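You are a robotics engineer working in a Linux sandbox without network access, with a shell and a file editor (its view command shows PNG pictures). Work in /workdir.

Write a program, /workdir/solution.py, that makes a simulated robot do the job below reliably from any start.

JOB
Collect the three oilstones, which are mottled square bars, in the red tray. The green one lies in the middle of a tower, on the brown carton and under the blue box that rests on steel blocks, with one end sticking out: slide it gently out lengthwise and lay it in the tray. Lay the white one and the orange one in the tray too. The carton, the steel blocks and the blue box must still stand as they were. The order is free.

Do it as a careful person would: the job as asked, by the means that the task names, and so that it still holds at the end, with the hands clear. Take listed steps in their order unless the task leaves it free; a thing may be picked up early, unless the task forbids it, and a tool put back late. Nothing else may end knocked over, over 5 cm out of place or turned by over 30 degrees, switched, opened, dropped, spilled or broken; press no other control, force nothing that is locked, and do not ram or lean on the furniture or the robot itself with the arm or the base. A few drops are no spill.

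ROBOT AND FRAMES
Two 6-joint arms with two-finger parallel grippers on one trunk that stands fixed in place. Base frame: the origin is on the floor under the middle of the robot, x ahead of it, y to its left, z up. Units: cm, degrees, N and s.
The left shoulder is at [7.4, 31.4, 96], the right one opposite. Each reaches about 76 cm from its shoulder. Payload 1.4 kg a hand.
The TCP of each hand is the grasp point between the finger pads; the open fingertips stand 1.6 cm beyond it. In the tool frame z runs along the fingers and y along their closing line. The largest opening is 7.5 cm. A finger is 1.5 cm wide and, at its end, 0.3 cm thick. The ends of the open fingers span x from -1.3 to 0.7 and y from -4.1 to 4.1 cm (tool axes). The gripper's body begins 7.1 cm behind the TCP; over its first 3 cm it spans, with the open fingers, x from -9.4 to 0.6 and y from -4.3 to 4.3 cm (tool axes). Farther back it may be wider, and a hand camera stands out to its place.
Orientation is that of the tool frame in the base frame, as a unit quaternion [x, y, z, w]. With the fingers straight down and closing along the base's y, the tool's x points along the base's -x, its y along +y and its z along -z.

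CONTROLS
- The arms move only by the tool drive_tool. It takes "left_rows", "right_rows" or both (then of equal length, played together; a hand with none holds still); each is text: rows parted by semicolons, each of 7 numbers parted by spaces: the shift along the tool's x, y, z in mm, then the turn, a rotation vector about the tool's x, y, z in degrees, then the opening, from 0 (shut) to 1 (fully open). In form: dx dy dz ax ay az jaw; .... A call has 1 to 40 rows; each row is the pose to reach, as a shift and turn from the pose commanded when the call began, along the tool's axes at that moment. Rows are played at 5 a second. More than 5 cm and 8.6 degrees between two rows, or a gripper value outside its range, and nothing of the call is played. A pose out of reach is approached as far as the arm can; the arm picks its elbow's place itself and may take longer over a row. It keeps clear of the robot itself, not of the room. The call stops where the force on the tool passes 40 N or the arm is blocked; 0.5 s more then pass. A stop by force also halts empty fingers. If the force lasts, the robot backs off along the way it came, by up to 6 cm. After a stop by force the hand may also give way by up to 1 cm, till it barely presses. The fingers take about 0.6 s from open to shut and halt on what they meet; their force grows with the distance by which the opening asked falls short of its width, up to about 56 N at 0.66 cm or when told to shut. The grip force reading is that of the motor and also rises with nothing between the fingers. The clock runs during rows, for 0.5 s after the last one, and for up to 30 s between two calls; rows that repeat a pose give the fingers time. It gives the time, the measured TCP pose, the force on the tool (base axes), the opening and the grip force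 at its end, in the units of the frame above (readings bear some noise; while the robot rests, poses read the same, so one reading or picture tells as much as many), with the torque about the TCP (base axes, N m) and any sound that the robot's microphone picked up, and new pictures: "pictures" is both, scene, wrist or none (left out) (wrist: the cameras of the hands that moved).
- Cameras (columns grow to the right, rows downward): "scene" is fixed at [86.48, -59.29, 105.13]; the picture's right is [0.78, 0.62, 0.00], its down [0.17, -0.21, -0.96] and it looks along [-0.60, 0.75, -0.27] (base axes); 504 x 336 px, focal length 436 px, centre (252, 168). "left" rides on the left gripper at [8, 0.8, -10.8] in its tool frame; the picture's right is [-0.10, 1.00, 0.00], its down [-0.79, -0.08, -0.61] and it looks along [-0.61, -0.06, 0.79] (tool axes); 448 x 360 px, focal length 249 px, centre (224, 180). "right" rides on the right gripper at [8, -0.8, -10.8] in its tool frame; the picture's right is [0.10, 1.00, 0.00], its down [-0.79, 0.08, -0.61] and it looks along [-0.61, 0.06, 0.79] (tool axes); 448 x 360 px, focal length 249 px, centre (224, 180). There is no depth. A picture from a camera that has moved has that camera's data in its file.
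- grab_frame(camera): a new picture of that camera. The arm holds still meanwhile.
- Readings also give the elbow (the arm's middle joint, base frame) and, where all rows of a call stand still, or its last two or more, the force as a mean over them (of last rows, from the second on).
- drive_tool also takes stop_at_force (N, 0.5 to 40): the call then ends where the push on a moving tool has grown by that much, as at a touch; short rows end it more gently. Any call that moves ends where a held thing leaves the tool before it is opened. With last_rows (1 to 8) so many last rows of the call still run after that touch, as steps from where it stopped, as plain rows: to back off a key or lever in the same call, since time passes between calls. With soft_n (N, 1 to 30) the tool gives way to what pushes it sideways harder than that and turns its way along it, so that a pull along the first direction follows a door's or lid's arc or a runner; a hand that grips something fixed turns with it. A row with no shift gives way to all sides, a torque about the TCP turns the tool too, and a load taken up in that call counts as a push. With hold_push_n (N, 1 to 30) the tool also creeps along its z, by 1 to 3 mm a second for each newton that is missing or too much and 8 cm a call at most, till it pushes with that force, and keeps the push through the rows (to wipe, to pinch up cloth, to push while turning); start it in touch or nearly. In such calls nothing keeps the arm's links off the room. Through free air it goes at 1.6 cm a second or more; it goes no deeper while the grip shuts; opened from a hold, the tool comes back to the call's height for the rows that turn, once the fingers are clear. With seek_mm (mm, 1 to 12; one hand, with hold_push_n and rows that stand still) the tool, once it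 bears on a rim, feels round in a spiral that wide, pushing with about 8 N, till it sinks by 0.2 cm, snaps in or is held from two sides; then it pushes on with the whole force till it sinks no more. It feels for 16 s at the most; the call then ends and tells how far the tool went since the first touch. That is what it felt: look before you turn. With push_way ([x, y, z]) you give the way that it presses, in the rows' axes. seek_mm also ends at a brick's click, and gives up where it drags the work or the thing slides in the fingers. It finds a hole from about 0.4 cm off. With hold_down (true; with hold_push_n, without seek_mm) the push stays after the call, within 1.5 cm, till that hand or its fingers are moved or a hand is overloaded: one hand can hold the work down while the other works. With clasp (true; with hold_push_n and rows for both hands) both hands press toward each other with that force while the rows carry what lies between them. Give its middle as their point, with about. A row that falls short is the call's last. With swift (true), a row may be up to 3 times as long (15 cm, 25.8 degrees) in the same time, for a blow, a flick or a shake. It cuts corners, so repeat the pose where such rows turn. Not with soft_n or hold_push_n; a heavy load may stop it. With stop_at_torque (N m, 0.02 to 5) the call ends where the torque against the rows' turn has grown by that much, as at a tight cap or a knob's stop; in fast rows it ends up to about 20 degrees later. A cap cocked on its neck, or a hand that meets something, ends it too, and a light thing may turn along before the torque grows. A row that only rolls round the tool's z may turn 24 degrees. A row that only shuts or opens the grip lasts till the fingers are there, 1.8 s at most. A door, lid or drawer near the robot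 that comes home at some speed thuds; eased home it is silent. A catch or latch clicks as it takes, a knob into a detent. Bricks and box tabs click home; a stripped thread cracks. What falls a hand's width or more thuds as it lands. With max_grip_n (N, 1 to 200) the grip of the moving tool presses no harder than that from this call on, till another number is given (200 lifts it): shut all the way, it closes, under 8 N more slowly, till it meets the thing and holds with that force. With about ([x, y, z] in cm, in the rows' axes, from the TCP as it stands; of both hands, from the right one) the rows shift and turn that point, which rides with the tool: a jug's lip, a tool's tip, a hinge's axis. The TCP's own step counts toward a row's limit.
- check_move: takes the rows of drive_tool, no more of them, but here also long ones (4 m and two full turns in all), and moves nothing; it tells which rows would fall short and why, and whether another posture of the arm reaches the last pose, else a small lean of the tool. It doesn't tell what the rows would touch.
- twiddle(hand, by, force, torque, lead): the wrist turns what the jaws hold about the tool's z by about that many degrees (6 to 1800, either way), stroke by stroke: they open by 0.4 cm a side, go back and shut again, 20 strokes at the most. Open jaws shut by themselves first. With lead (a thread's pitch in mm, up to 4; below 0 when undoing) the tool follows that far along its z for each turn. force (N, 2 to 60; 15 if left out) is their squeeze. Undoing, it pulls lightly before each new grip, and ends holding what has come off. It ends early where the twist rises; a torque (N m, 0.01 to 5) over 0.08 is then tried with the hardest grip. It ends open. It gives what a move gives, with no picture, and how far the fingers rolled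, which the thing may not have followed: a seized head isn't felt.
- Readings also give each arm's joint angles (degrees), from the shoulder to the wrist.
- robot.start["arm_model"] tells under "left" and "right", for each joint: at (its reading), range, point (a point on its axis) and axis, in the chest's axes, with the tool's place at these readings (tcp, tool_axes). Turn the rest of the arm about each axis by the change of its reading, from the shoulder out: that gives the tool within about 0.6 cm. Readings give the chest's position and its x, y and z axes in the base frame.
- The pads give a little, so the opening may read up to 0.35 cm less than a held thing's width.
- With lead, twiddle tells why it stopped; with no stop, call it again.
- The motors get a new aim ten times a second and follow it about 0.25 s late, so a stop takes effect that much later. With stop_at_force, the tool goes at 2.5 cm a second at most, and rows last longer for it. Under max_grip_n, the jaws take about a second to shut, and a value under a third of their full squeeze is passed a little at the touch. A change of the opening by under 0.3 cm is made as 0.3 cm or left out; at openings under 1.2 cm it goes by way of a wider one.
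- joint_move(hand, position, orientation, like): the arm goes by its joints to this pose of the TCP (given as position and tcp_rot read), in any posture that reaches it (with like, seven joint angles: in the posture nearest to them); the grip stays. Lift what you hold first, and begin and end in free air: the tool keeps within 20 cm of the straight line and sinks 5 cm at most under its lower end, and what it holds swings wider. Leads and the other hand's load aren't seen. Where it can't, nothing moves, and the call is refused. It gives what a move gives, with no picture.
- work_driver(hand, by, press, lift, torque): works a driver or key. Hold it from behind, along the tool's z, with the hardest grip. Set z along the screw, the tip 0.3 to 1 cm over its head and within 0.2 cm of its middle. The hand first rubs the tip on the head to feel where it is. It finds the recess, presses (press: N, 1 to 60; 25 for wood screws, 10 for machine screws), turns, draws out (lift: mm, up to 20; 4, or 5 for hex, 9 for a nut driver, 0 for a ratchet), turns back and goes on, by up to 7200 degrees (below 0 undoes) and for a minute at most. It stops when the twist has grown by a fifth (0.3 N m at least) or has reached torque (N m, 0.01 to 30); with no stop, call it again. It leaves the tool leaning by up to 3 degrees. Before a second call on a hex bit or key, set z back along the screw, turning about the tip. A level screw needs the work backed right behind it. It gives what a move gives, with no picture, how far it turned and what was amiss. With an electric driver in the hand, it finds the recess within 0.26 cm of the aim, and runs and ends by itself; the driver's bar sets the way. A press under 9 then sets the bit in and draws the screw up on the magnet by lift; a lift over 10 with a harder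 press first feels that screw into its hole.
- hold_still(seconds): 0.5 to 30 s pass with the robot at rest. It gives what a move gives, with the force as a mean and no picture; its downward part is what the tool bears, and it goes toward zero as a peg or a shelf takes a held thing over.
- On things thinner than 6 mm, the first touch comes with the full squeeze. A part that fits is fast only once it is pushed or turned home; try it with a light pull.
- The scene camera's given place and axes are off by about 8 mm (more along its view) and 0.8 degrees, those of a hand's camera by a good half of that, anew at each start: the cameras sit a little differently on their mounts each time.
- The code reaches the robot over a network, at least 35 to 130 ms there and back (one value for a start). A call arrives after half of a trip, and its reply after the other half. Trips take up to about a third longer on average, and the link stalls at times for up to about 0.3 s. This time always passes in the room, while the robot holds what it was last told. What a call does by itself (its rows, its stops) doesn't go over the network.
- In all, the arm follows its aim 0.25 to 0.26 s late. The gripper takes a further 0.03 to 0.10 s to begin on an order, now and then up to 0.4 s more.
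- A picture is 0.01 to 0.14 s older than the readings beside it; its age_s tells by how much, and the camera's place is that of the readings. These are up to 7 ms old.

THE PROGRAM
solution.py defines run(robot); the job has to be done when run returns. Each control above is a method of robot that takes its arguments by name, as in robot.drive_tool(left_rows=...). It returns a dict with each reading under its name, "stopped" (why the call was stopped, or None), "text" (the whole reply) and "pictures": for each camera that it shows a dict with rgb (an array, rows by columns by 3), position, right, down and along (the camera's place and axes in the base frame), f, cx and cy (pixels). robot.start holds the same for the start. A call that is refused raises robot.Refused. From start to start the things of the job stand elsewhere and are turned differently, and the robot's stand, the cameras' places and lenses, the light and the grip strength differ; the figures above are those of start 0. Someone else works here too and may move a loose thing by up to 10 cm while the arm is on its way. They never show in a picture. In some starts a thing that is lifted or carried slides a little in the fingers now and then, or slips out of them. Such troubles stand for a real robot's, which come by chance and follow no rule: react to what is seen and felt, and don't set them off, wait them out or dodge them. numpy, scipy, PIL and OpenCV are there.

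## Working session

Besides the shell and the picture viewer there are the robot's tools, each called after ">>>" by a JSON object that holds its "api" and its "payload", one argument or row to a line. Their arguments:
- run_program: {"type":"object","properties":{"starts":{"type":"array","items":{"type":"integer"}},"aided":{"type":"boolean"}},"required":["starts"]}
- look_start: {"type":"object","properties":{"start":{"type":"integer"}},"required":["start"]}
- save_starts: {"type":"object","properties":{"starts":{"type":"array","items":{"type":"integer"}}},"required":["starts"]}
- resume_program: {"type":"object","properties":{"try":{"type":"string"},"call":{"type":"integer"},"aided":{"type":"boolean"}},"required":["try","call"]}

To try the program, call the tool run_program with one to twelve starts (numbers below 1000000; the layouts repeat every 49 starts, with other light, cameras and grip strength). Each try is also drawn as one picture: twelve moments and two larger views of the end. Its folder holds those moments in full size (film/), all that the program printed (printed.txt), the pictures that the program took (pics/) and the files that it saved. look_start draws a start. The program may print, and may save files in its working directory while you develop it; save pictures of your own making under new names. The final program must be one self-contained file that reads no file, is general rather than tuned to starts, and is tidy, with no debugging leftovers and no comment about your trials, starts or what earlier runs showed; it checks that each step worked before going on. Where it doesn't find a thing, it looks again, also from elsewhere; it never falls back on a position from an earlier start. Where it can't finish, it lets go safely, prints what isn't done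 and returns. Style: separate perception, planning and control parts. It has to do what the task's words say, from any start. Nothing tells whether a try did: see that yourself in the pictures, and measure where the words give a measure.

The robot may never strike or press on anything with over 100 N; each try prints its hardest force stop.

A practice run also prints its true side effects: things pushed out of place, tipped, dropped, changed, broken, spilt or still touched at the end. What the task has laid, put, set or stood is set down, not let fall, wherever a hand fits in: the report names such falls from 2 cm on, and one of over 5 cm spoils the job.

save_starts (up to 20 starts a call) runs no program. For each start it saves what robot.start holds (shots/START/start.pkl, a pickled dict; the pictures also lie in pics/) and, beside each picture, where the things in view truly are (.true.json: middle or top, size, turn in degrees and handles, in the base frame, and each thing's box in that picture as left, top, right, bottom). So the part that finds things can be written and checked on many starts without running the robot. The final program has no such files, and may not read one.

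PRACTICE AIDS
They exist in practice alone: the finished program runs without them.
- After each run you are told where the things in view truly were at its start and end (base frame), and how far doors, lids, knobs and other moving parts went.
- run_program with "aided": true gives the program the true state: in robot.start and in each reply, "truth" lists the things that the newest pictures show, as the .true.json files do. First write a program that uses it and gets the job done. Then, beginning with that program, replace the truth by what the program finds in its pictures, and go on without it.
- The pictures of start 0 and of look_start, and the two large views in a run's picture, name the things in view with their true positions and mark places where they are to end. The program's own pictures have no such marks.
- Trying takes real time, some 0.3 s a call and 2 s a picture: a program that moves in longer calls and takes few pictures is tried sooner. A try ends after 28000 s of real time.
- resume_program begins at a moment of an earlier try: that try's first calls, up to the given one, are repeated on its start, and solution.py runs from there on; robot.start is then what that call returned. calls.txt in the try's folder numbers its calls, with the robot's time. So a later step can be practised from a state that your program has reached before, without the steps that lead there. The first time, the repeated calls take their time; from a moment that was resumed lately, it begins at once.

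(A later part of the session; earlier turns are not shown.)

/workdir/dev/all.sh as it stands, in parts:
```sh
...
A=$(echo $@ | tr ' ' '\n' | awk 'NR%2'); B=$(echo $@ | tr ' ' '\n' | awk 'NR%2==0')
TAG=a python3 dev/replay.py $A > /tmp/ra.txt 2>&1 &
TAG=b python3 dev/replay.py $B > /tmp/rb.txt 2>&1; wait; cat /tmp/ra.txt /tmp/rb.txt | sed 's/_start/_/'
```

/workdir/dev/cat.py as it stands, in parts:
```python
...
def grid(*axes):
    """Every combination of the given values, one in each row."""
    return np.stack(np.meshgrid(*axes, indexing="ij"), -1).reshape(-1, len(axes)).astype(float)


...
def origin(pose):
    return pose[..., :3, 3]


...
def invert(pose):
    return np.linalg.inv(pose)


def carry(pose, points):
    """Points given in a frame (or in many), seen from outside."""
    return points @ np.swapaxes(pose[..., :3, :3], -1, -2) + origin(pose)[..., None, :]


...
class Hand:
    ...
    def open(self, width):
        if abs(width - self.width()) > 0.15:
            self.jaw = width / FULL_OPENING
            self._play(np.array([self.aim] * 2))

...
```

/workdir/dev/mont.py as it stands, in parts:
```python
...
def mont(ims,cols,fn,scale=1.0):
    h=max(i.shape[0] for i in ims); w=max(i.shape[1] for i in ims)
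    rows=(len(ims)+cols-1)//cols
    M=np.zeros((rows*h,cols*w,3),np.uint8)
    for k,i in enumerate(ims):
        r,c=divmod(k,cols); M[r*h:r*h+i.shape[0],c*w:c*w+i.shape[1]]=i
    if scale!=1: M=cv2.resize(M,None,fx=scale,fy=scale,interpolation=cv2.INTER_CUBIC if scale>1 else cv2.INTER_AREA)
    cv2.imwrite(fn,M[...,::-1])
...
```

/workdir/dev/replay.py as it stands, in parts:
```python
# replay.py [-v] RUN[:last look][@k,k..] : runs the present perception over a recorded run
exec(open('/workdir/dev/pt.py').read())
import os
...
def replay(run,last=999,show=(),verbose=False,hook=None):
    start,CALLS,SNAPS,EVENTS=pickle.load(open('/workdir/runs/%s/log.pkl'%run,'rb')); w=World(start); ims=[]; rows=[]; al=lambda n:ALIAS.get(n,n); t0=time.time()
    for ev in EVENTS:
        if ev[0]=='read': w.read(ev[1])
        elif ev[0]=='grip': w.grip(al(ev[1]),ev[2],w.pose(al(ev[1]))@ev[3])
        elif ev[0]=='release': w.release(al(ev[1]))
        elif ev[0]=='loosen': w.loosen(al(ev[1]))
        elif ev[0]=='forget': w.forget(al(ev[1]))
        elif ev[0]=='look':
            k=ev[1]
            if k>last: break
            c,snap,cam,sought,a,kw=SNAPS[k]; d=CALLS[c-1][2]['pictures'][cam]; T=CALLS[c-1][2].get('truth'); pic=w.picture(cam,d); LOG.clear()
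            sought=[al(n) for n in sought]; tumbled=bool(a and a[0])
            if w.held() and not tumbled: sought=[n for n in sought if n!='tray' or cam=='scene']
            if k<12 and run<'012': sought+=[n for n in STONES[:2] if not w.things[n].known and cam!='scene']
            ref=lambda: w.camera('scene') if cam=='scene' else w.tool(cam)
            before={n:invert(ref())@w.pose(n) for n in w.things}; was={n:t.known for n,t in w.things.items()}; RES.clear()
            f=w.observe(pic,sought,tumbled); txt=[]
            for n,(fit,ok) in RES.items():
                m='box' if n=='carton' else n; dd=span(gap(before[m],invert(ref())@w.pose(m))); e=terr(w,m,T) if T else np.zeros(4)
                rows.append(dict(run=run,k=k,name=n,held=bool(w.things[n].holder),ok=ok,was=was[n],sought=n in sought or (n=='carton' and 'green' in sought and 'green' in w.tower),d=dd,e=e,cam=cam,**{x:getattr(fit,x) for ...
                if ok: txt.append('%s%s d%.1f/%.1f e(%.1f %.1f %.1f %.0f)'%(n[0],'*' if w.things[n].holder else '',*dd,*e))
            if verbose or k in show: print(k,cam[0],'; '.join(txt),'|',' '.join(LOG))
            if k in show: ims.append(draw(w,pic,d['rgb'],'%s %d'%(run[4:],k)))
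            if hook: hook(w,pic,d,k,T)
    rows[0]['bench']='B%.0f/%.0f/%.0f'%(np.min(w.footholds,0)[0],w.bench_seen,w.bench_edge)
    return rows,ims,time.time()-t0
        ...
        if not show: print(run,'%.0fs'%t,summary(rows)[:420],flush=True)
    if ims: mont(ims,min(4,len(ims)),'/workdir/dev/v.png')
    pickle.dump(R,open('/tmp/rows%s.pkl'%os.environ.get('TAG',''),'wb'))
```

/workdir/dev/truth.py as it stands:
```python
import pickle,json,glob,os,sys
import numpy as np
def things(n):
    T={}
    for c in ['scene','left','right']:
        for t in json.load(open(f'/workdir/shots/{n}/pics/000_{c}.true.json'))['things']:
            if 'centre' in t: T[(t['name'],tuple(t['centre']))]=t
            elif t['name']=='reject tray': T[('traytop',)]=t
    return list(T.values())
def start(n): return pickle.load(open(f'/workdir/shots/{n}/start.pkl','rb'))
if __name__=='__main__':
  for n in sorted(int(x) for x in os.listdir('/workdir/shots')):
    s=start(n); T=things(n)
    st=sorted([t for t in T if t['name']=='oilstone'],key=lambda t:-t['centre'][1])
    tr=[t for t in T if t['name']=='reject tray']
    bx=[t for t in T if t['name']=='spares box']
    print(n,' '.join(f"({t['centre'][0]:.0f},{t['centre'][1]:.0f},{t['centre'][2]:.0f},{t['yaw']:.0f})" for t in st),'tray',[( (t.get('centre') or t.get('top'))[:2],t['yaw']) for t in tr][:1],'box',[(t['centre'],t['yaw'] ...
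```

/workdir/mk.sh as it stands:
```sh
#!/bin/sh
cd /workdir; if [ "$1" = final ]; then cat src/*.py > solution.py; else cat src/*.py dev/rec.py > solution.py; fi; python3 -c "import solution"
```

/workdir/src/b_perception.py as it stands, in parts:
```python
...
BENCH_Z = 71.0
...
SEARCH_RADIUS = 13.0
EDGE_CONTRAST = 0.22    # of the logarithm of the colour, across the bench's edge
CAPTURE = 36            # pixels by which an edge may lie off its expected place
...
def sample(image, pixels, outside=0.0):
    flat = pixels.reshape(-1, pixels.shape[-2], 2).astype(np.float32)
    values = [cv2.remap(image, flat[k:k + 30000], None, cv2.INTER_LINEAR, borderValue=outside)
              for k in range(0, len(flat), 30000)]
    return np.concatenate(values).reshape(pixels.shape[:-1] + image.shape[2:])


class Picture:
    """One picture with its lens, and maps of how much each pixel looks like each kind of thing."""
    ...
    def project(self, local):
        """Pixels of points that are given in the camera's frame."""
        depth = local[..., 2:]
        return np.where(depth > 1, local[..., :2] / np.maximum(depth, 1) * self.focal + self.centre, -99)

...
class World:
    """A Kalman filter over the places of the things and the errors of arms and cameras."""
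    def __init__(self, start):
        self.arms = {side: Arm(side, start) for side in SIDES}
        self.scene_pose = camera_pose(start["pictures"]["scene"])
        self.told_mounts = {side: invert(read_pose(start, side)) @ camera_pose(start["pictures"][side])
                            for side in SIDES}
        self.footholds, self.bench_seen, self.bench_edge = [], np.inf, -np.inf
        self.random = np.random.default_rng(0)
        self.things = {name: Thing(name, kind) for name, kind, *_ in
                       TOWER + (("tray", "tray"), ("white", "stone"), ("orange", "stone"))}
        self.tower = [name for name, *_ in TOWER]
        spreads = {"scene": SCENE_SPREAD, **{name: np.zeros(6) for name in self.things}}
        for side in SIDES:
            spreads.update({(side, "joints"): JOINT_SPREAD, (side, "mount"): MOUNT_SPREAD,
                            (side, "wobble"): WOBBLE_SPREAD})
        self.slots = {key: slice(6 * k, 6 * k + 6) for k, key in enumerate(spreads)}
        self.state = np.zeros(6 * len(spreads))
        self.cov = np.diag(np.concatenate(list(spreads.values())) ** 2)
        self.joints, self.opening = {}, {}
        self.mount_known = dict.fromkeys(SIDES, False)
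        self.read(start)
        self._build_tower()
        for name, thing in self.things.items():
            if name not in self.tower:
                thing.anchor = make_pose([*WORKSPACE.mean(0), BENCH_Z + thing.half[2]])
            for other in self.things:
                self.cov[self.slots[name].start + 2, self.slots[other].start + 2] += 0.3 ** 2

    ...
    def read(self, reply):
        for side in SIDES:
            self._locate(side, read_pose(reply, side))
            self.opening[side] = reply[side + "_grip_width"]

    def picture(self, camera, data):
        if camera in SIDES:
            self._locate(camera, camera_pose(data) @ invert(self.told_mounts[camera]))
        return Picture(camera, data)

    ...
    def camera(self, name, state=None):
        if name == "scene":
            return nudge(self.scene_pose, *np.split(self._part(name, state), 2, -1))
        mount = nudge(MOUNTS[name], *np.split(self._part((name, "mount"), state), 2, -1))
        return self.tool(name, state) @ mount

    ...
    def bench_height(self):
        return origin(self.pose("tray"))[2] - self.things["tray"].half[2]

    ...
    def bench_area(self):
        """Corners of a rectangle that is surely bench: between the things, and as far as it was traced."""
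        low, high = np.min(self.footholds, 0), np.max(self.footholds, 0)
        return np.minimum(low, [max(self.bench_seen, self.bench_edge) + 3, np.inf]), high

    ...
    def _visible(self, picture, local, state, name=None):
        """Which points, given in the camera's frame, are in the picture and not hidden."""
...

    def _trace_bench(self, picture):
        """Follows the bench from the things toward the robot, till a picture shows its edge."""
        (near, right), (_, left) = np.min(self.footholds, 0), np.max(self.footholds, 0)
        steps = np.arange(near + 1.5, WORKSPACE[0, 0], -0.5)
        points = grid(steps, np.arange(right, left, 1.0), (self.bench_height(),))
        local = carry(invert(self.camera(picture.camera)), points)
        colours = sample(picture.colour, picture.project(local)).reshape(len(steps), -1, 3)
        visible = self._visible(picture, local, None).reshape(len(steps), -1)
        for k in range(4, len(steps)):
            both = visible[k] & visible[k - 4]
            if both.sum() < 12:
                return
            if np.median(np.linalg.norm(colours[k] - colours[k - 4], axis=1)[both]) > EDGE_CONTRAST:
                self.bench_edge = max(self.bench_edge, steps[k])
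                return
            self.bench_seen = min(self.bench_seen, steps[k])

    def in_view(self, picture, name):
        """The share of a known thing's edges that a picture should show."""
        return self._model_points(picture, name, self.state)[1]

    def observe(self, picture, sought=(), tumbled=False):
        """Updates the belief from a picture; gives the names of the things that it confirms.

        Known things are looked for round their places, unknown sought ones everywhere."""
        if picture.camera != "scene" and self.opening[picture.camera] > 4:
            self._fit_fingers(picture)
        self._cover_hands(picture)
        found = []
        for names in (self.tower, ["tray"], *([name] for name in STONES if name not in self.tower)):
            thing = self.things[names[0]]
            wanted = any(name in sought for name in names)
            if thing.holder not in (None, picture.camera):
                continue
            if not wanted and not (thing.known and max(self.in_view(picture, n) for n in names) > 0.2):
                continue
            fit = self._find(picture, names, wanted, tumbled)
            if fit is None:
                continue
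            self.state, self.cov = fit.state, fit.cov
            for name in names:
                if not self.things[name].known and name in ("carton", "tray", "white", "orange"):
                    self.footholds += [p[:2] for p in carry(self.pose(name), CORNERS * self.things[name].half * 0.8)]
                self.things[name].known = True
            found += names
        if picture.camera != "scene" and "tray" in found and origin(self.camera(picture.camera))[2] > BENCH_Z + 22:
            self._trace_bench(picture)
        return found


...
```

```bash
cd /workdir && cat dev/pt.py | head -50; cat > dev/t_edge.py <<'E'
exec(open('/workdir/dev/pt.py').read())
ims=[]
for n in map(int,sys.argv[1:]):
    s=start(n); w=World(s); d=s['pictures']['scene']; pic=Picture('scene',d)
    xs=np.arange(90,20,-1/3); ys=np.arange(60,-60,-1/2.5); P=grid(xs,ys,(71,)); loc=carry(invert(w.camera('scene')),P); px=pic.project(loc).reshape(len(xs),len(ys),2)
    im=sample(d['rgb'],px)
    for x in range(30,90,10): cv2.putText(im,str(x),(0,(90-x)*3),0,.3,(255,255,0),1)
    cv2.putText(im,str(n),(20,12),0,.45,(255,255,0),1); ims.append(im)
mont(ims,5,'/workdir/dev/v.png')
E
python3 dev/t_edge.py 0 1 2 3 4 5 6 7 8 9 10 12 13 22 26 28 30 34 44 45
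```

```text
import sys,time,pickle; sys.path.insert(0,'/workdir/dev')
import glob
exec(compile(''.join(open(f).read() for f in sorted(glob.glob('/workdir/src/*.py'))),'/workdir/dev/cat.py','exec')); open('/workdir/dev/cat.py','w').write(''.join(open(f).read() for f in sorted(glob.glob('/workdir/src/*.py'))))
from truth import things as truth_things,start
from mont import mont
np.set_printoptions(precision=2,suppress=True,linewidth=190)
def draw(w,pic,rgb,text='',S=1):
    im=cv2.resize(rgb,None,fx=S,fy=S,interpolation=cv2.INTER_CUBIC) if S!=1 else rgb.copy()
    for n,t in w.things.items():
        if not t.known: continue
        m,_=w._model_points(pic,n,w.state)
        if len(m[0]):
            for p in pic.project(carry(w._frame(pic,n,None),m[0])): cv2.circle(im,(int((p[0]+.5)*S),int((p[1]+.5)*S)),0,(0,255,255),-1)
    cv2.putText(im,text,(3,14),0,0.45,(255,255,0),1); return im
def terr(w,name,T):
    P=w.pose(name); k={'stone':'oilstone','tray':'reject tray','box':'spares box','carton':'carton'}[w.things[name].kind]
    c=[(np.array(t.get('centre') or np.add(t['top'],[0,0,.7])),t['yaw']) for t in T if t['name']==k]
    if not c: return np.zeros(4)
    c,y=min(c,key=lambda a:np.linalg.norm(a[0]-origin(P)))
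    return np.r_[origin(P)-c,(heading(P)-y+90)%180-90]
LOG=[]; FITS=[]; _find=World._find; _conv=convincing
def convincing(fit,thing):
    FITS.append(fit); return _conv(fit,thing)
def find(w,pic,names,*a):
    FITS.clear(); r=_find(w,pic,names,*a); f=r or max(FITS,key=Fit.merit,default=None)
    if f: LOG.append('%s%s%s %.2f/%.2f/%.1f/%.0f'%('' if r else '!',names[0][0],'++' if f.penalty > .2 else '+' if f.penalty else '',f.match,f.contrast,f.seen,f.surprise))
    return r
World._find=find
```

View /workdir/dev/v.png

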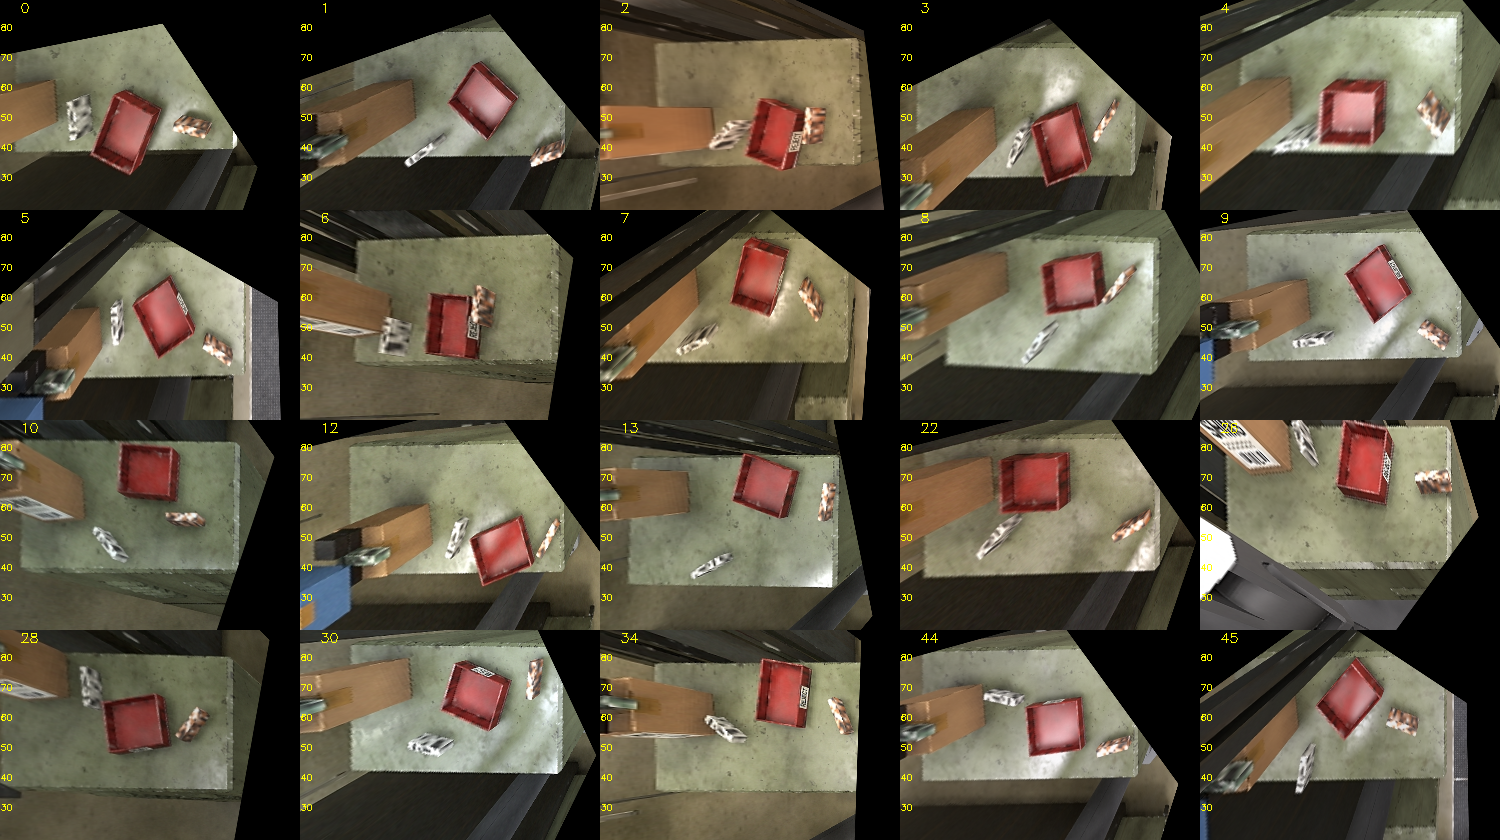

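```bash
cd /workdir && python3 - <<'E'
import re
p='src/b_perception.py'; s=open(p).read()
s=s.replace("self.footholds, self.bench_seen, self.bench_edge = [], np.inf, -np.inf","self.footholds, self.bench_traced = [], np.inf")
s=s.replace("[max(self.bench_seen, self.bench_edge) + 3, np.inf]","[self.bench_traced + 3, np.inf]")
old=s[s.index("    def _trace_bench"):s.index("    def in_view")]
new='''    def _trace_bench(self, picture):
        """Follows the bench from the things toward the robot, as far as a picture shows it unbroken."""
        (near, right), (_, left) = np.min(self.footholds, 0), np.max(self.footholds, 0)
        steps = np.arange(max(near, TRACE_LIMIT) + 2, TRACE_LIMIT - 0.25, -0.5)
        points = grid(steps, np.arange(right, left + 1), (self.bench_height(),))
        local = carry(invert(self.camera(picture.camera)), points)
        colours = sample(picture.colour, picture.project(local)).reshape(len(steps), -1, 3)
        visible = self._visible(picture, local, None).reshape(len(steps), -1)
        for k in range(4, len(steps)):
            change = np.linalg.norm(colours[k] - colours[k - 4], axis=1)[visible[k] & visible[k - 4]]
            if len(change) < 12 or np.median(change) > EDGE_CONTRAST:
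                return
            self.bench_traced = min(self.bench_traced, steps[k])

'''
s=s.replace(old,new)
s=s.replace('''        if picture.camera != "scene" and "tray" in found and origin(self.camera(picture.camera))[2] > BENCH_Z + 22:
''','''        if "tray" in found:
''')
s=s.replace("EDGE_CONTRAST = 0.22 ","TRACE_LIMIT = 44.0      # nearer to the robot than this, the bench is of no use for a regrasp\nEDGE_CONTRAST = 0.22 ")
open(p,'w').write(s)
p='dev/replay.py'; s=open(p).read()
s=s.replace("'B%.0f/%.0f/%.0f'%(np.min(w.footholds,0)[0],w.bench_seen,w.bench_edge)","'B%.0f/%.0f'%(np.min(w.footholds,0)[0],w.bench_traced)")
open(p,'w').write(s)
E
export OMP_NUM_THREADS=1 OPENBLAS_NUM_THREADS=1; cat dev/all.sh; cat dev/plan_all.sh; cat dev/t_plan.py; dev/all.sh 012_start26:8 012_start22:8 012_start44:8 012_start0:8 012_start4:8 012_start6:8
```

```text
#!/bin/bash
cd /workdir; export OMP_NUM_THREADS=1 OPENBLAS_NUM_THREADS=1
A=$(echo $@ | tr ' ' '\n' | awk 'NR%2'); B=$(echo $@ | tr ' ' '\n' | awk 'NR%2==0')
TAG=a python3 dev/replay.py $A > /tmp/ra.txt 2>&1 &
TAG=b python3 dev/replay.py $B > /tmp/rb.txt 2>&1; wait; cat /tmp/ra.txt /tmp/rb.txt | sed 's/_start/_/'
#!/bin/bash
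cd /workdir; export OMP_NUM_THREADS=1 OPENBLAS_NUM_THREADS=1
L="$@"; [ -z "$L" ] && L=$(seq 0 48); A=$(echo $L | tr ' ' '\n' | awk 'NR%2'); B=$(echo $L | tr ' ' '\n' | awk 'NR%2==0')
python3 dev/t_plan.py $A > /tmp/pa.txt 2>&1 & python3 dev/t_plan.py $B > /tmp/pb.txt 2>&1; wait; cat /tmp/pa.txt /tmp/pb.txt | sort -n > /tmp/plan.txt
exec(open('/workdir/dev/pt.py').read())
from feas import layout
def true_world(n):
    st,tr=layout(n); w=World(start(n))
    for k in w.tower: w.state[w.slots[k]][:2]=st[0][0]-[0.5,-4.1]-WORKSPACE.mean(0); w.things[k].known=True
    for k,(c,y) in zip(('white','orange'),st[1:]): w.put(k,make_pose(np.r_[c,72.25],y*UP),np.zeros(6))
    w.put('tray',make_pose(np.r_[tr[0],72.2],tr[1]*UP),np.zeros(6))
    w.footholds=[p[:2] for k in ('carton','tray','white','orange') for p in carry(w.pose(k),CORNERS*w.things[k].half*.8)]
    return w
def desc(p):
    g=p.grasp; tilt=np.degrees(np.arcsin(-g[2,0])); s=origin(g)[0]*np.sign(g[0,0]); r=Rotation.from_matrix(p.offset[:3,:3]).as_euler('ZYX',degrees=True); r[0]=(r[0]+90)%180-90
    return '%s s%.0f t%.0f%s%s%s'%(p.side[0].upper(),s,tilt,' r%.0f'%r[2] if abs(r[2])>1 else '',' g%.0f'%r[0] if abs(r[0])>1 else '',' o%.0f'%p.opening if p.opening<7 else '')
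def settle(w,side,T): w.joints[side]=w.arms[side].inverse(T)[0]
import os
ORDER={'g':('green','white','orange'),'w':STONES}[os.environ.get('O','w')]
if __name__=='__main__':
 for n in map(int,sys.argv[1:]):
    w=true_world(n); P=Planner(w); out=[]; t0=time.time()
    for name in ORDER:
        for k in range(3):
            for sd in SIDES: settle(w,sd,P.parked(sd))
            p=P.pick(name)
            if p is None: out.append(name[0]+': NONE'); break
            c=P.cost; T=w.pose(name)@p.offset@p.grasp; w.opening[p.side]=p.opening
            r1=P.route(p.side,nudge(T,7*p.back))
            settle(w,p.side,T); tw=w.in_tower(name); way=P.way_off(name); w.put(name,T@invert(p.grasp),np.zeros(6),p.side); w.opening[p.side]=2.5
            settle(w,p.side,nudge(T,way*(PULL if tw else LIFT)))
            pl=P.places(name)
            if not pl: out.append(name[0]+': NOPLACE'); w.things[name].holder=None; w.things[name].known=False; break
            r2=P.route(p.side,P.tool_over(name,pl[0],LIFT)); q=w.pose("tray")@pl[0].pose if pl[0].in_tray else pl[0].pose; dz=origin(q)[2]-(72.75 if pl[0].in_tray else 72.25); lean=np.degrees(np.arccos(min(1,q[2,2])))
            w.put(name,make_pose(np.r_[origin(q)[:2],72.75 if pl[0].in_tray else 72.25],heading(q)*UP),np.zeros(6))
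            out.append('%s:%s>%s%s %.0f%s%s'%(name[0],desc(p),'T' if pl[0].in_tray else '(%.0f,%.0f)'%tuple(origin(q)[:2]),(' l%.0f'%lean if lean>1 else '')+(' d%.1f'%dz if dz>.7 else ''),c,' !R1' if r1 is None else '',' !R2' if r2 is None else ''))
            if pl[0].in_tray: break
    print(n,'ok ' if all(w.in_tray(k) for k in STONES) else 'BAD','%.0fs'%(time.time()-t0),' | '.join(out),flush=True)
012_26 10s B61/44 n16 su4.0 MISS  (other 1) JUMP w7:8.7/1 w8:1.5/1 ERR 
012_44 15s B50/44 n17 su1.8 MISS  (other 0) JUMP  ERR 
012_4 15s B48/44 n18 su3.5 MISS  (other 0) JUMP c7:1.3/1 ERR 
012_22 17s B51/44 n22 su1.7 MISS  (other 0) JUMP c5:1.3/1 t5:1.3/1 w5:1.3/1 ERR 
012_0 16s B38/44 n18 su3.1 MISS  (other 1) JUMP c5:1.7/1 ERR 
012_6 12s B43/44 n20 su2.5 MISS  (other 1) JUMP  ERR 
```

```bash
cd /workdir && sed -i 's/^    return w$/    w.bench_traced=44.0; return w/' dev/t_plan.py && ./mk.sh && time dev/plan_all.sh && grep -c ok /tmp/plan.txt; grep -v ' ok ' /tmp/plan.txt; grep -E '!R|^(26|30|22|10|44|28|45|13|7) ' /tmp/plan.txt
```

```text
49
7 ok  12s w:L s5 t49 o6>T 9 | o:R s5 t39>T 9 | g:L s-5 t-10 r-90>(48,14) 23 | g:L s5 t44>T 8
10 ok  10s w:R s5 t49>T 10 | o:R s5 t49>T l12 13 | g:L s-5 t-10 r-90>(53,15) 24 | g:L s5 t49>T 9
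13 ok  10s w:L s5 t49>T 10 | o:R s3 t49>T 8 | g:L s-5 t-10 r-90>(44,7) 21 | g:R s2 t44>T 7
16 ok  11s w:L s2 t12>T 6 | o:R s0 t-0>T 7 | g:L s-5 t-18 r-8 o6>T l9 d0.9 21 !R2
22 ok  9s w:L s5 t49>T 9 | o:R s5 t49>T 10 | g:L s-5 t-5 r-90>(51,6) 22 | g:R s5 t49>T 9
26 ok  6s w:L s5 t49 r20 o6>T 17 | o:R s4 t44 g30>T 12 | g:L s-5 t-5 r-90>(50,7) 23 | g:R s5 t39>T 9
28 ok  4s w:L s0 t44>T 9 | o:R s2 t39>T 7 | g:L s-5 t-10 r-90>T l15 d1.2 17
30 ok  8s w:R s3 t49>T 9 | o:R s3 t49>T 9 | g:L s-5 t-5 r-90>(51,7) 21 | g:R s3 t44>T 7
44 ok  10s w:L s2 t39 r20 g-30 o6>T 16 | o:R s2 t24>T 8 | g:L s-5 t-10 r-90>(51,24) 21 | g:L s0 t44>T 7
45 ok  12s w:L s3 t49>T 9 | o:R s0 t-26>T l25 18 | g:R s-5 t-10 r-90>(42,-14) 23 | g:L s5 t44>T 8
real	3m39.748s
user	6m29.110s
sys	0m8.358s
```

>>> {"api": "run_program", "payload": {
  "starts": [26,30,10,7,13,28,45,16],
  "aided": true
}}

```text
start 26: the program ran to its end; ended at 286 s after 162 calls; force stops 0; side effects: none; picture: runs/013_start26/film.png
truly, at the start (base frame, cm): oilstone middle [76.6, 25.9, 82.2], turned -90.0 degrees; reject tray top [70.0, -8.5, 71.5], turned -10.0 degrees; oilstone middle [77.2, 14.2, 72.2], turned -161.0 degrees; oilstone middle [64.2, -34.0, 72.2], turned -86.0 degrees; spares box middle [71.6, 32.0, 88.0], turned -90.0 degrees
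truly, at the end (base frame, cm): oilstone middle [68.3, -8.2, 72.7], turned 171.0 degrees; oilstone middle [68.8, -4.3, 72.7], turned 171.0 degrees; oilstone middle [69.0, -12.2, 72.7], turned -9.0 degrees; spares box middle [71.6, 32.0, 88.0], turned -90.0 degrees
[28] the left hand was stopped: stopped in row 2 (left hand): the held thing left the tool; the
[35] the white stone is not where it was
[162] Done: the three stones lie in the tray.

start 30: the program ran to its end; ended at 262 s after 145 calls; force stops 0; side effects: none; picture: runs/013_start30/film.png
truly, at the start (base frame, cm): oilstone middle [72.8, 20.9, 82.2], turned -90.0 degrees; reject tray top [68.5, -12.4, 71.5], turned 70.0 degrees; oilstone middle [52.0, 5.5, 72.2], turned -101.0 degrees; oilstone middle [74.1, -35.3, 72.2], turned -8.0 degrees; spares box middle [67.8, 27.0, 88.0], turned -90.0 degrees; reject tray middle [68.5, -12.4, 72.2], turned 70.0 degrees
truly, at the end (base frame, cm): oilstone middle [68.7, -12.5, 72.7], turned 176.0 degrees; reject tray top [68.5, -12.4, 71.5], turned 70.0 degrees; oilstone middle [70.7, -7.7, 72.7], turned 176.0 degrees; oilstone middle [66.5, -18.1, 72.7], turned -20.0 degrees; spares box middle [67.8, 27.0, 88.0], turned -90.0 degrees
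[145] Done: the three stones lie in the tray.

start 10: the program ran to its end; ended at 685 s after 461 calls; force stops 0; side effects: none; picture: runs/013_start10/film.png
truly, at the start (base frame, cm): oilstone middle [64.1, 30.9, 82.2], turned -90.0 degrees; reject tray top [72.0, -0.9, 71.5], turned 87.0 degrees; oilstone middle [48.1, 13.7, 72.2], turned -137.0 degrees; oilstone middle [56.6, -15.6, 72.2], turned 90.0 degrees; spares box middle [59.1, 37.0, 88.0], turned -90.0 degrees; steel block blank middle [59.1, 37.0, 82.0], turned -90.0 degrees; carton middle [63.6, 35.0, 76.0], turned -85.0 degrees; steel block blank middle [68.1, 37.0, 84.0], turned -90.0 degrees; steel block blank middle [68.1, 37.0, 82.0], turned -90.0 degrees
truly, at the end (base frame, cm): oilstone middle [64.1, 30.9, 82.2], turned -90.0 degrees; reject tray top [72.1, -0.9, 71.5], turned 87.0 degrees; oilstone middle [71.4, -6.7, 72.7], turned 176.0 degrees; oilstone middle [69.0, 4.3, 73.9], turned 157.0 degrees; spares box middle [59.1, 37.0, 88.0], turned -90.0 degrees; steel block blank middle [59.1, 37.0, 82.0], turned -90.0 degrees; steel block blank middle [68.1, 37.0, 84.0], turned -90.0 degrees; steel block blank middle [68.1, 37.0, 82.0], turned -90.0 degrees; carton middle [63.6, 35.0, 76.0], turned -85.0 degrees
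[19] the white stone is not where it was
[57] the orange stone is not where it was
[78] the orange stone is not to be seen
[177] the orange stone did not get to its place
[201] the place for the orange stone has changed
[361] the left hand was stopped: stopped in row 13 (left hand): the arm was blocked; the command
[459] the left hand was stopped: stopped in row 33 (left hand): the arm was blocked; the command
[461] Not done: these stones are not in the tray: orange, green

start 7: the program ran to its end; ended at 603 s after 315 calls; force stops 0; side effects: none; picture: runs/013_start7/film.png
truly, at the start (base frame, cm): oilstone middle [62.8, 25.9, 82.2], turned -90.0 degrees; reject tray top [68.1, -4.9, 71.5], turned -16.0 degrees; oilstone middle [47.0, 19.7, 72.2], turned -72.0 degrees; oilstone middle [60.7, -25.1, 72.2], turned -145.0 degrees; spares box middle [57.8, 32.0, 88.0], turned -90.0 degrees; steel block blank middle [57.8, 32.0, 84.0], turned -90.0 degrees; steel block blank middle [57.8, 32.0, 82.0], turned -90.0 degrees
truly, at the end (base frame, cm): oilstone middle [65.0, 26.2, 82.2], turned -52.0 degrees; reject tray top [68.1, -4.9, 71.5], turned -16.0 degrees; oilstone middle [68.5, -5.1, 72.7], turned -15.0 degrees; oilstone middle [65.3, -8.3, 72.7], turned 166.0 degrees; spares box middle [58.9, 32.5, 88.0], turned -88.0 degrees; steel block blank middle [57.8, 32.1, 84.0], turned -90.0 degrees; steel block blank middle [57.8, 32.1, 82.0], turned -90.0 degrees
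[44] the white stone did not get to its place
[107] the green stone is out of reach
[188] no clear path for the left hand
[242] the green stone was missed
[264] the green stone offers no grasp
[270] the green stone is not where it was
[315] Not done: these stones are not in the tray: green

start 13: the program ran to its end; ended at 284 s after 146 calls; force stops 0; side effects: none; picture: runs/013_start13/film.png
truly, at the start (base frame, cm): oilstone middle [67.1, 30.9, 82.2], turned -90.0 degrees; reject tray top [69.4, -7.4, 71.5], turned -107.0 degrees; oilstone middle [43.4, 13.5, 72.2], turned 116.0 degrees; oilstone middle [64.3, -32.0, 72.2], turned 170.0 degrees; spares box middle [62.1, 37.0, 88.0], turned -90.0 degrees; steel block blank middle [62.1, 37.0, 84.0], turned -90.0 degrees; steel block blank middle [62.1, 37.0, 82.0], turned -90.0 degrees; reject tray middle [69.4, -7.4, 72.2], turned -107.0 degrees; carton middle [66.6, 35.0, 76.0], turned -85.0 degrees; steel block blank middle [71.1, 37.0, 84.0], turned -90.0 degrees; steel block blank middle [71.1, 37.0, 82.0], turned -90.0 degrees
truly, at the end (base frame, cm): oilstone middle [71.3, -1.9, 72.7], turned -17.0 degrees; reject tray top [69.4, -7.4, 71.5], turned -107.0 degrees; oilstone middle [69.3, -7.3, 72.7], turned -1.0 degrees; oilstone middle [67.9, -12.2, 72.7], turned 178.0 degrees; spares box middle [62.1, 37.0, 88.0], turned -90.0 degrees; steel block blank middle [62.1, 37.0, 84.0], turned -90.0 degrees; steel block blank middle [62.1, 37.0, 82.0], turned -90.0 degrees
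[19] the white stone is not where it was
[146] Done: the three stones lie in the tray.

start 28: the program ran to its end; ended at 230 s after 112 calls; force stops 0; side effects: none; picture: runs/013_start28/film.png
truly, at the start (base frame, cm): oilstone middle [71.4, 30.9, 82.2], turned -90.0 degrees; reject tray top [56.0, -0.8, 71.5], turned -81.0 degrees; oilstone middle [67.0, 15.7, 72.2], turned 6.0 degrees; oilstone middle [56.1, -21.7, 72.2], turned 139.0 degrees; spares box middle [66.4, 37.0, 88.0], turned -90.0 degrees; reject tray middle [56.0, -0.8, 72.2], turned -81.0 degrees; steel block blank middle [66.4, 37.0, 82.0], turned -90.0 degrees
truly, at the end (base frame, cm): oilstone middle [56.8, -5.8, 72.7], turned -155.0 degrees; reject tray top [56.0, -0.7, 71.5], turned -81.0 degrees; oilstone middle [54.9, 5.2, 72.7], turned 8.0 degrees; oilstone middle [55.4, 0.0, 72.7], turned -171.0 degrees; spares box middle [66.4, 37.0, 88.0], turned -90.0 degrees
[19] the white stone is not where it was
[112] Done: the three stones lie in the tray.

start 45: the program ran to its end; ended at 699 s after 435 calls; force stops 0; side effects: none; picture: runs/013_start45/film.png
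truly, at the start (base frame, cm): oilstone middle [61.5, 25.9, 82.2], turned -90.0 degrees; reject tray top [66.6, -1.0, 71.5], turned 134.0 degrees; oilstone middle [43.2, 17.1, 72.2], turned -11.0 degrees; oilstone middle [58.5, -21.6, 72.2], turned -109.0 degrees; spares box middle [56.5, 32.0, 88.0], turned -90.0 degrees; steel block blank middle [56.5, 32.0, 84.0], turned -90.0 degrees; steel block blank middle [56.5, 32.0, 82.0], turned -90.0 degrees; steel block blank middle [65.5, 32.0, 84.0], turned -90.0 degrees; steel block blank middle [65.5, 32.0, 82.0], turned -90.0 degrees; carton middle [61.0, 30.0, 76.0], turned -85.0 degrees
truly, at the end (base frame, cm): oilstone middle [61.5, 25.9, 82.2], turned -90.0 degrees; reject tray top [66.6, -1.0, 71.5], turned 134.0 degrees; oilstone middle [66.5, 0.0, 72.7], turned -50.0 degrees; oilstone middle [62.6, -1.7, 72.7], turned 135.0 degrees; spares box middle [56.5, 32.0, 88.0], turned -90.0 degrees; steel block blank middle [56.5, 32.0, 84.0], turned -90.0 degrees; steel block blank middle [56.5, 32.0, 82.0], turned -90.0 degrees
[30] the left hand was stopped: stopped in row 6 (left hand): the held thing left the tool; the
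[55] the white stone is not where it was
[118] the green stone is out of reach
[435] Not done: these stones are not in the tray: green

start 16: the program ran to its end; ended at 241 s after 128 calls; force stops 0; side effects: none; picture: runs/013_start16/film.png
truly, at the start (base frame, cm): oilstone middle [57.5, 32.4, 82.2], turned -90.0 degrees; reject tray top [46.5, -3.0, 71.5], turned 96.0 degrees; oilstone middle [46.2, 16.9, 72.2], turned -31.0 degrees; oilstone middle [45.8, -24.7, 72.2], turned -2.0 degrees; spares box middle [52.5, 38.5, 88.0], turned -90.0 degrees; steel block blank middle [52.5, 38.5, 84.0], turned -90.0 degrees; steel block blank middle [52.5, 38.5, 82.0], turned -90.0 degrees; reject tray middle [46.5, -3.0, 72.2], turned 96.0 degrees; steel block blank middle [61.5, 38.5, 84.0], turned -90.0 degrees; carton middle [57.0, 36.5, 76.0], turned -85.0 degrees; steel block blank middle [61.5, 38.5, 82.0], turned -90.0 degrees
truly, at the end (base frame, cm): oilstone middle [42.3, -1.2, 72.7], turned -85.0 degrees; reject tray top [46.5, -3.0, 71.5], turned 96.0 degrees; oilstone middle [46.3, -1.9, 72.7], turned -84.0 degrees; oilstone middle [50.5, -3.4, 72.7], turned 96.0 degrees; spares box middle [52.5, 38.5, 88.0], turned -90.0 degrees; steel block blank middle [52.5, 38.5, 82.0], turned -90.0 degrees; steel block blank middle [61.5, 38.5, 84.0], turned -90.0 degrees; carton middle [57.0, 36.5, 76.0], turned -85.0 degrees; steel block blank middle [61.5, 38.5, 82.0], turned -90.0 degrees
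[128] Done: the three stones lie in the tray.
```

```bash
cd /workdir; cat dev/n; dev/n 013_start45 85 135 170; echo; dev/n 013_start7 85 130 170
```

```text
#!/bin/sh
# n RUN first last : notes between two call numbers, short
awk -F: -v a=$2 -v b=$3 '$1>=a && $1<=b' /workdir/runs/$1/notes.txt | sed 's/ e([^)]*)//g; s/; [bg] d[0-9.\/]*//; s/  */ /g; s/array//' | cut -c1-${4:-170}
88: settle [ 0.02 0.02 0.05 -0.18 -0.31 0.43]
89: LOOK#24 r 2s o d0.1/0.1 | o 0.76/0.64/0.8/0
90: settle [0.04 0.03 0.07 0.06 0.07 0.4 ]
94: SHUT 2.48
95: settle [ 0.02 0.14 -0.2 0.13 0.24 -0.05]
96: LOOK#25 r 0s o* d0.2/0.1 | o 0.67/0.53/0.4/0
96: PLACES orange (True, ([-2. , -4. , 0.96, 25. , 0. , 0. ])) cost 9.6
98: settle [-0.28 0.17 0. 0.1 -0.3 0.23]
99: LOOK#26 r 1s t d0.5/0.6; w d0.7/0.6; o* d0.0/0.2 | t 0.56/0.75/0.5/4 w 0.94/0.00/0.2/3 o 0.73/0.22/0.4/0
101: settle [-0.21 -0.01 -0.28 -0.52 0.28 -0.05]
105: settle [ 0.18 0.16 0.4 0.15 -0.5 0.1 ]
109: settle [-0.45 0.01 -0.25 1.84 -2.72 0.28]
110: LOOK#27 r 3s t d0.3/0.2; o d0.9/1.4 | t 0.58/0.80/0.5/3 !w 0.24/0.29/1.0/2 o 0.87/0.58/0.6/3
110: PICK green R s-5 t-10 r-90 cost 23.5
113: LOOK#28 r 1s b d0.8/1.0 | c 0.67/0.54/0.9/12
118: settle [-0.39 0.15 2.17 3.37 -3.61 0.76]
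118: SETBACK the green stone is out of reach
118: PICK green R s-5 t-10 r-90 cost 23.4
120: LOOK#29 r 1s b d1.0/1.1; t d0.7/1.2 | c 0.72/0.33/1.0/20 t 0.53/0.58/0.4/3
125: settle [ 0.02 -0.19 1.81 3.48 -3.55 -0.06]
125: SETBACK the green stone is out of reach
125: PICK green R s-5 t-10 r-90 cost 23.5
127: LOOK#30 r 1s b d0.5/0.5 | c 0.56/0.40/0.9/5
132: settle [-0.42 -0. 1.68 2.95 -3.29 0.33]
132: SETBACK the green stone is out of reach
132: PICK green R s-5 t-10 r-90 cost 23.3
135: LOOK#31 r 2s b d0.4/0.5; t d0.3/0.5; o d0.3/0.4 | c 0.56/0.30/0.8/3 t 0.64/0.75/0.4/0 !w 0.26/0.11/0.4/0 o 0.84/0.39/0.6/1

85: settle [-0.37 0.02 -0.02 1.3 -2.39 0.07]
86: LOOK#20 r 2s t d0.2/0.4; w d0.2/0.3; o d0.3/1.2 | t 0.73/0.62/0.7/4 w 0.87/0.43/1.0/0 o 0.79/0.62/0.9/1
86: PICK green L s-5 t-10 r-90 cost 23.5
90: LOOK#21 l 1s b d0.3/0.4 | c 0.62/0.34/0.7/2
95: settle [-0.62 0.46 -0.63 -1.69 -3.2 0.13]
96: LOOK#22 l 1s | !c 0.59/0.00/0.2/3
101: settle [-0.47 0.35 -0.01 -1.71 -4.06 0.48]
102: LOOK#23 l 2s b d0.3/0.1 | c 0.52/0.00/0.5/3
107: settle [-0.44 -2.2 -0.16 -2.22 -3.94 0.38]
107: SETBACK the green stone is out of reach
110: settle [ 0.08 4.79 -0.58 -0.73 -1.49 0.76]
110: PICK green L s-5 t-10 r-90 cost 23.5
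112: LOOK#24 l 1s b d0.1/0.4 | c 0.65/0.00/0.2/3
117: settle [ 0.12 3.43 -1.3 -0.62 -4.56 0.16]
117: SETBACK the green stone is out of reach
117: PICK green L s-5 t-10 r-90 cost 24.2
119: LOOK#25 l 1s b d0.1/0.3 | c 0.69/0.00/0.4/2
124: settle [ 2.75 4.41 -1.61 25.78 1.01 -15.2 ]
124: SETBACK the green stone is out of reach
124: PICK green L s-5 t-10 r-90 cost 25.1
126: LOOK#26 l 0s | 
```

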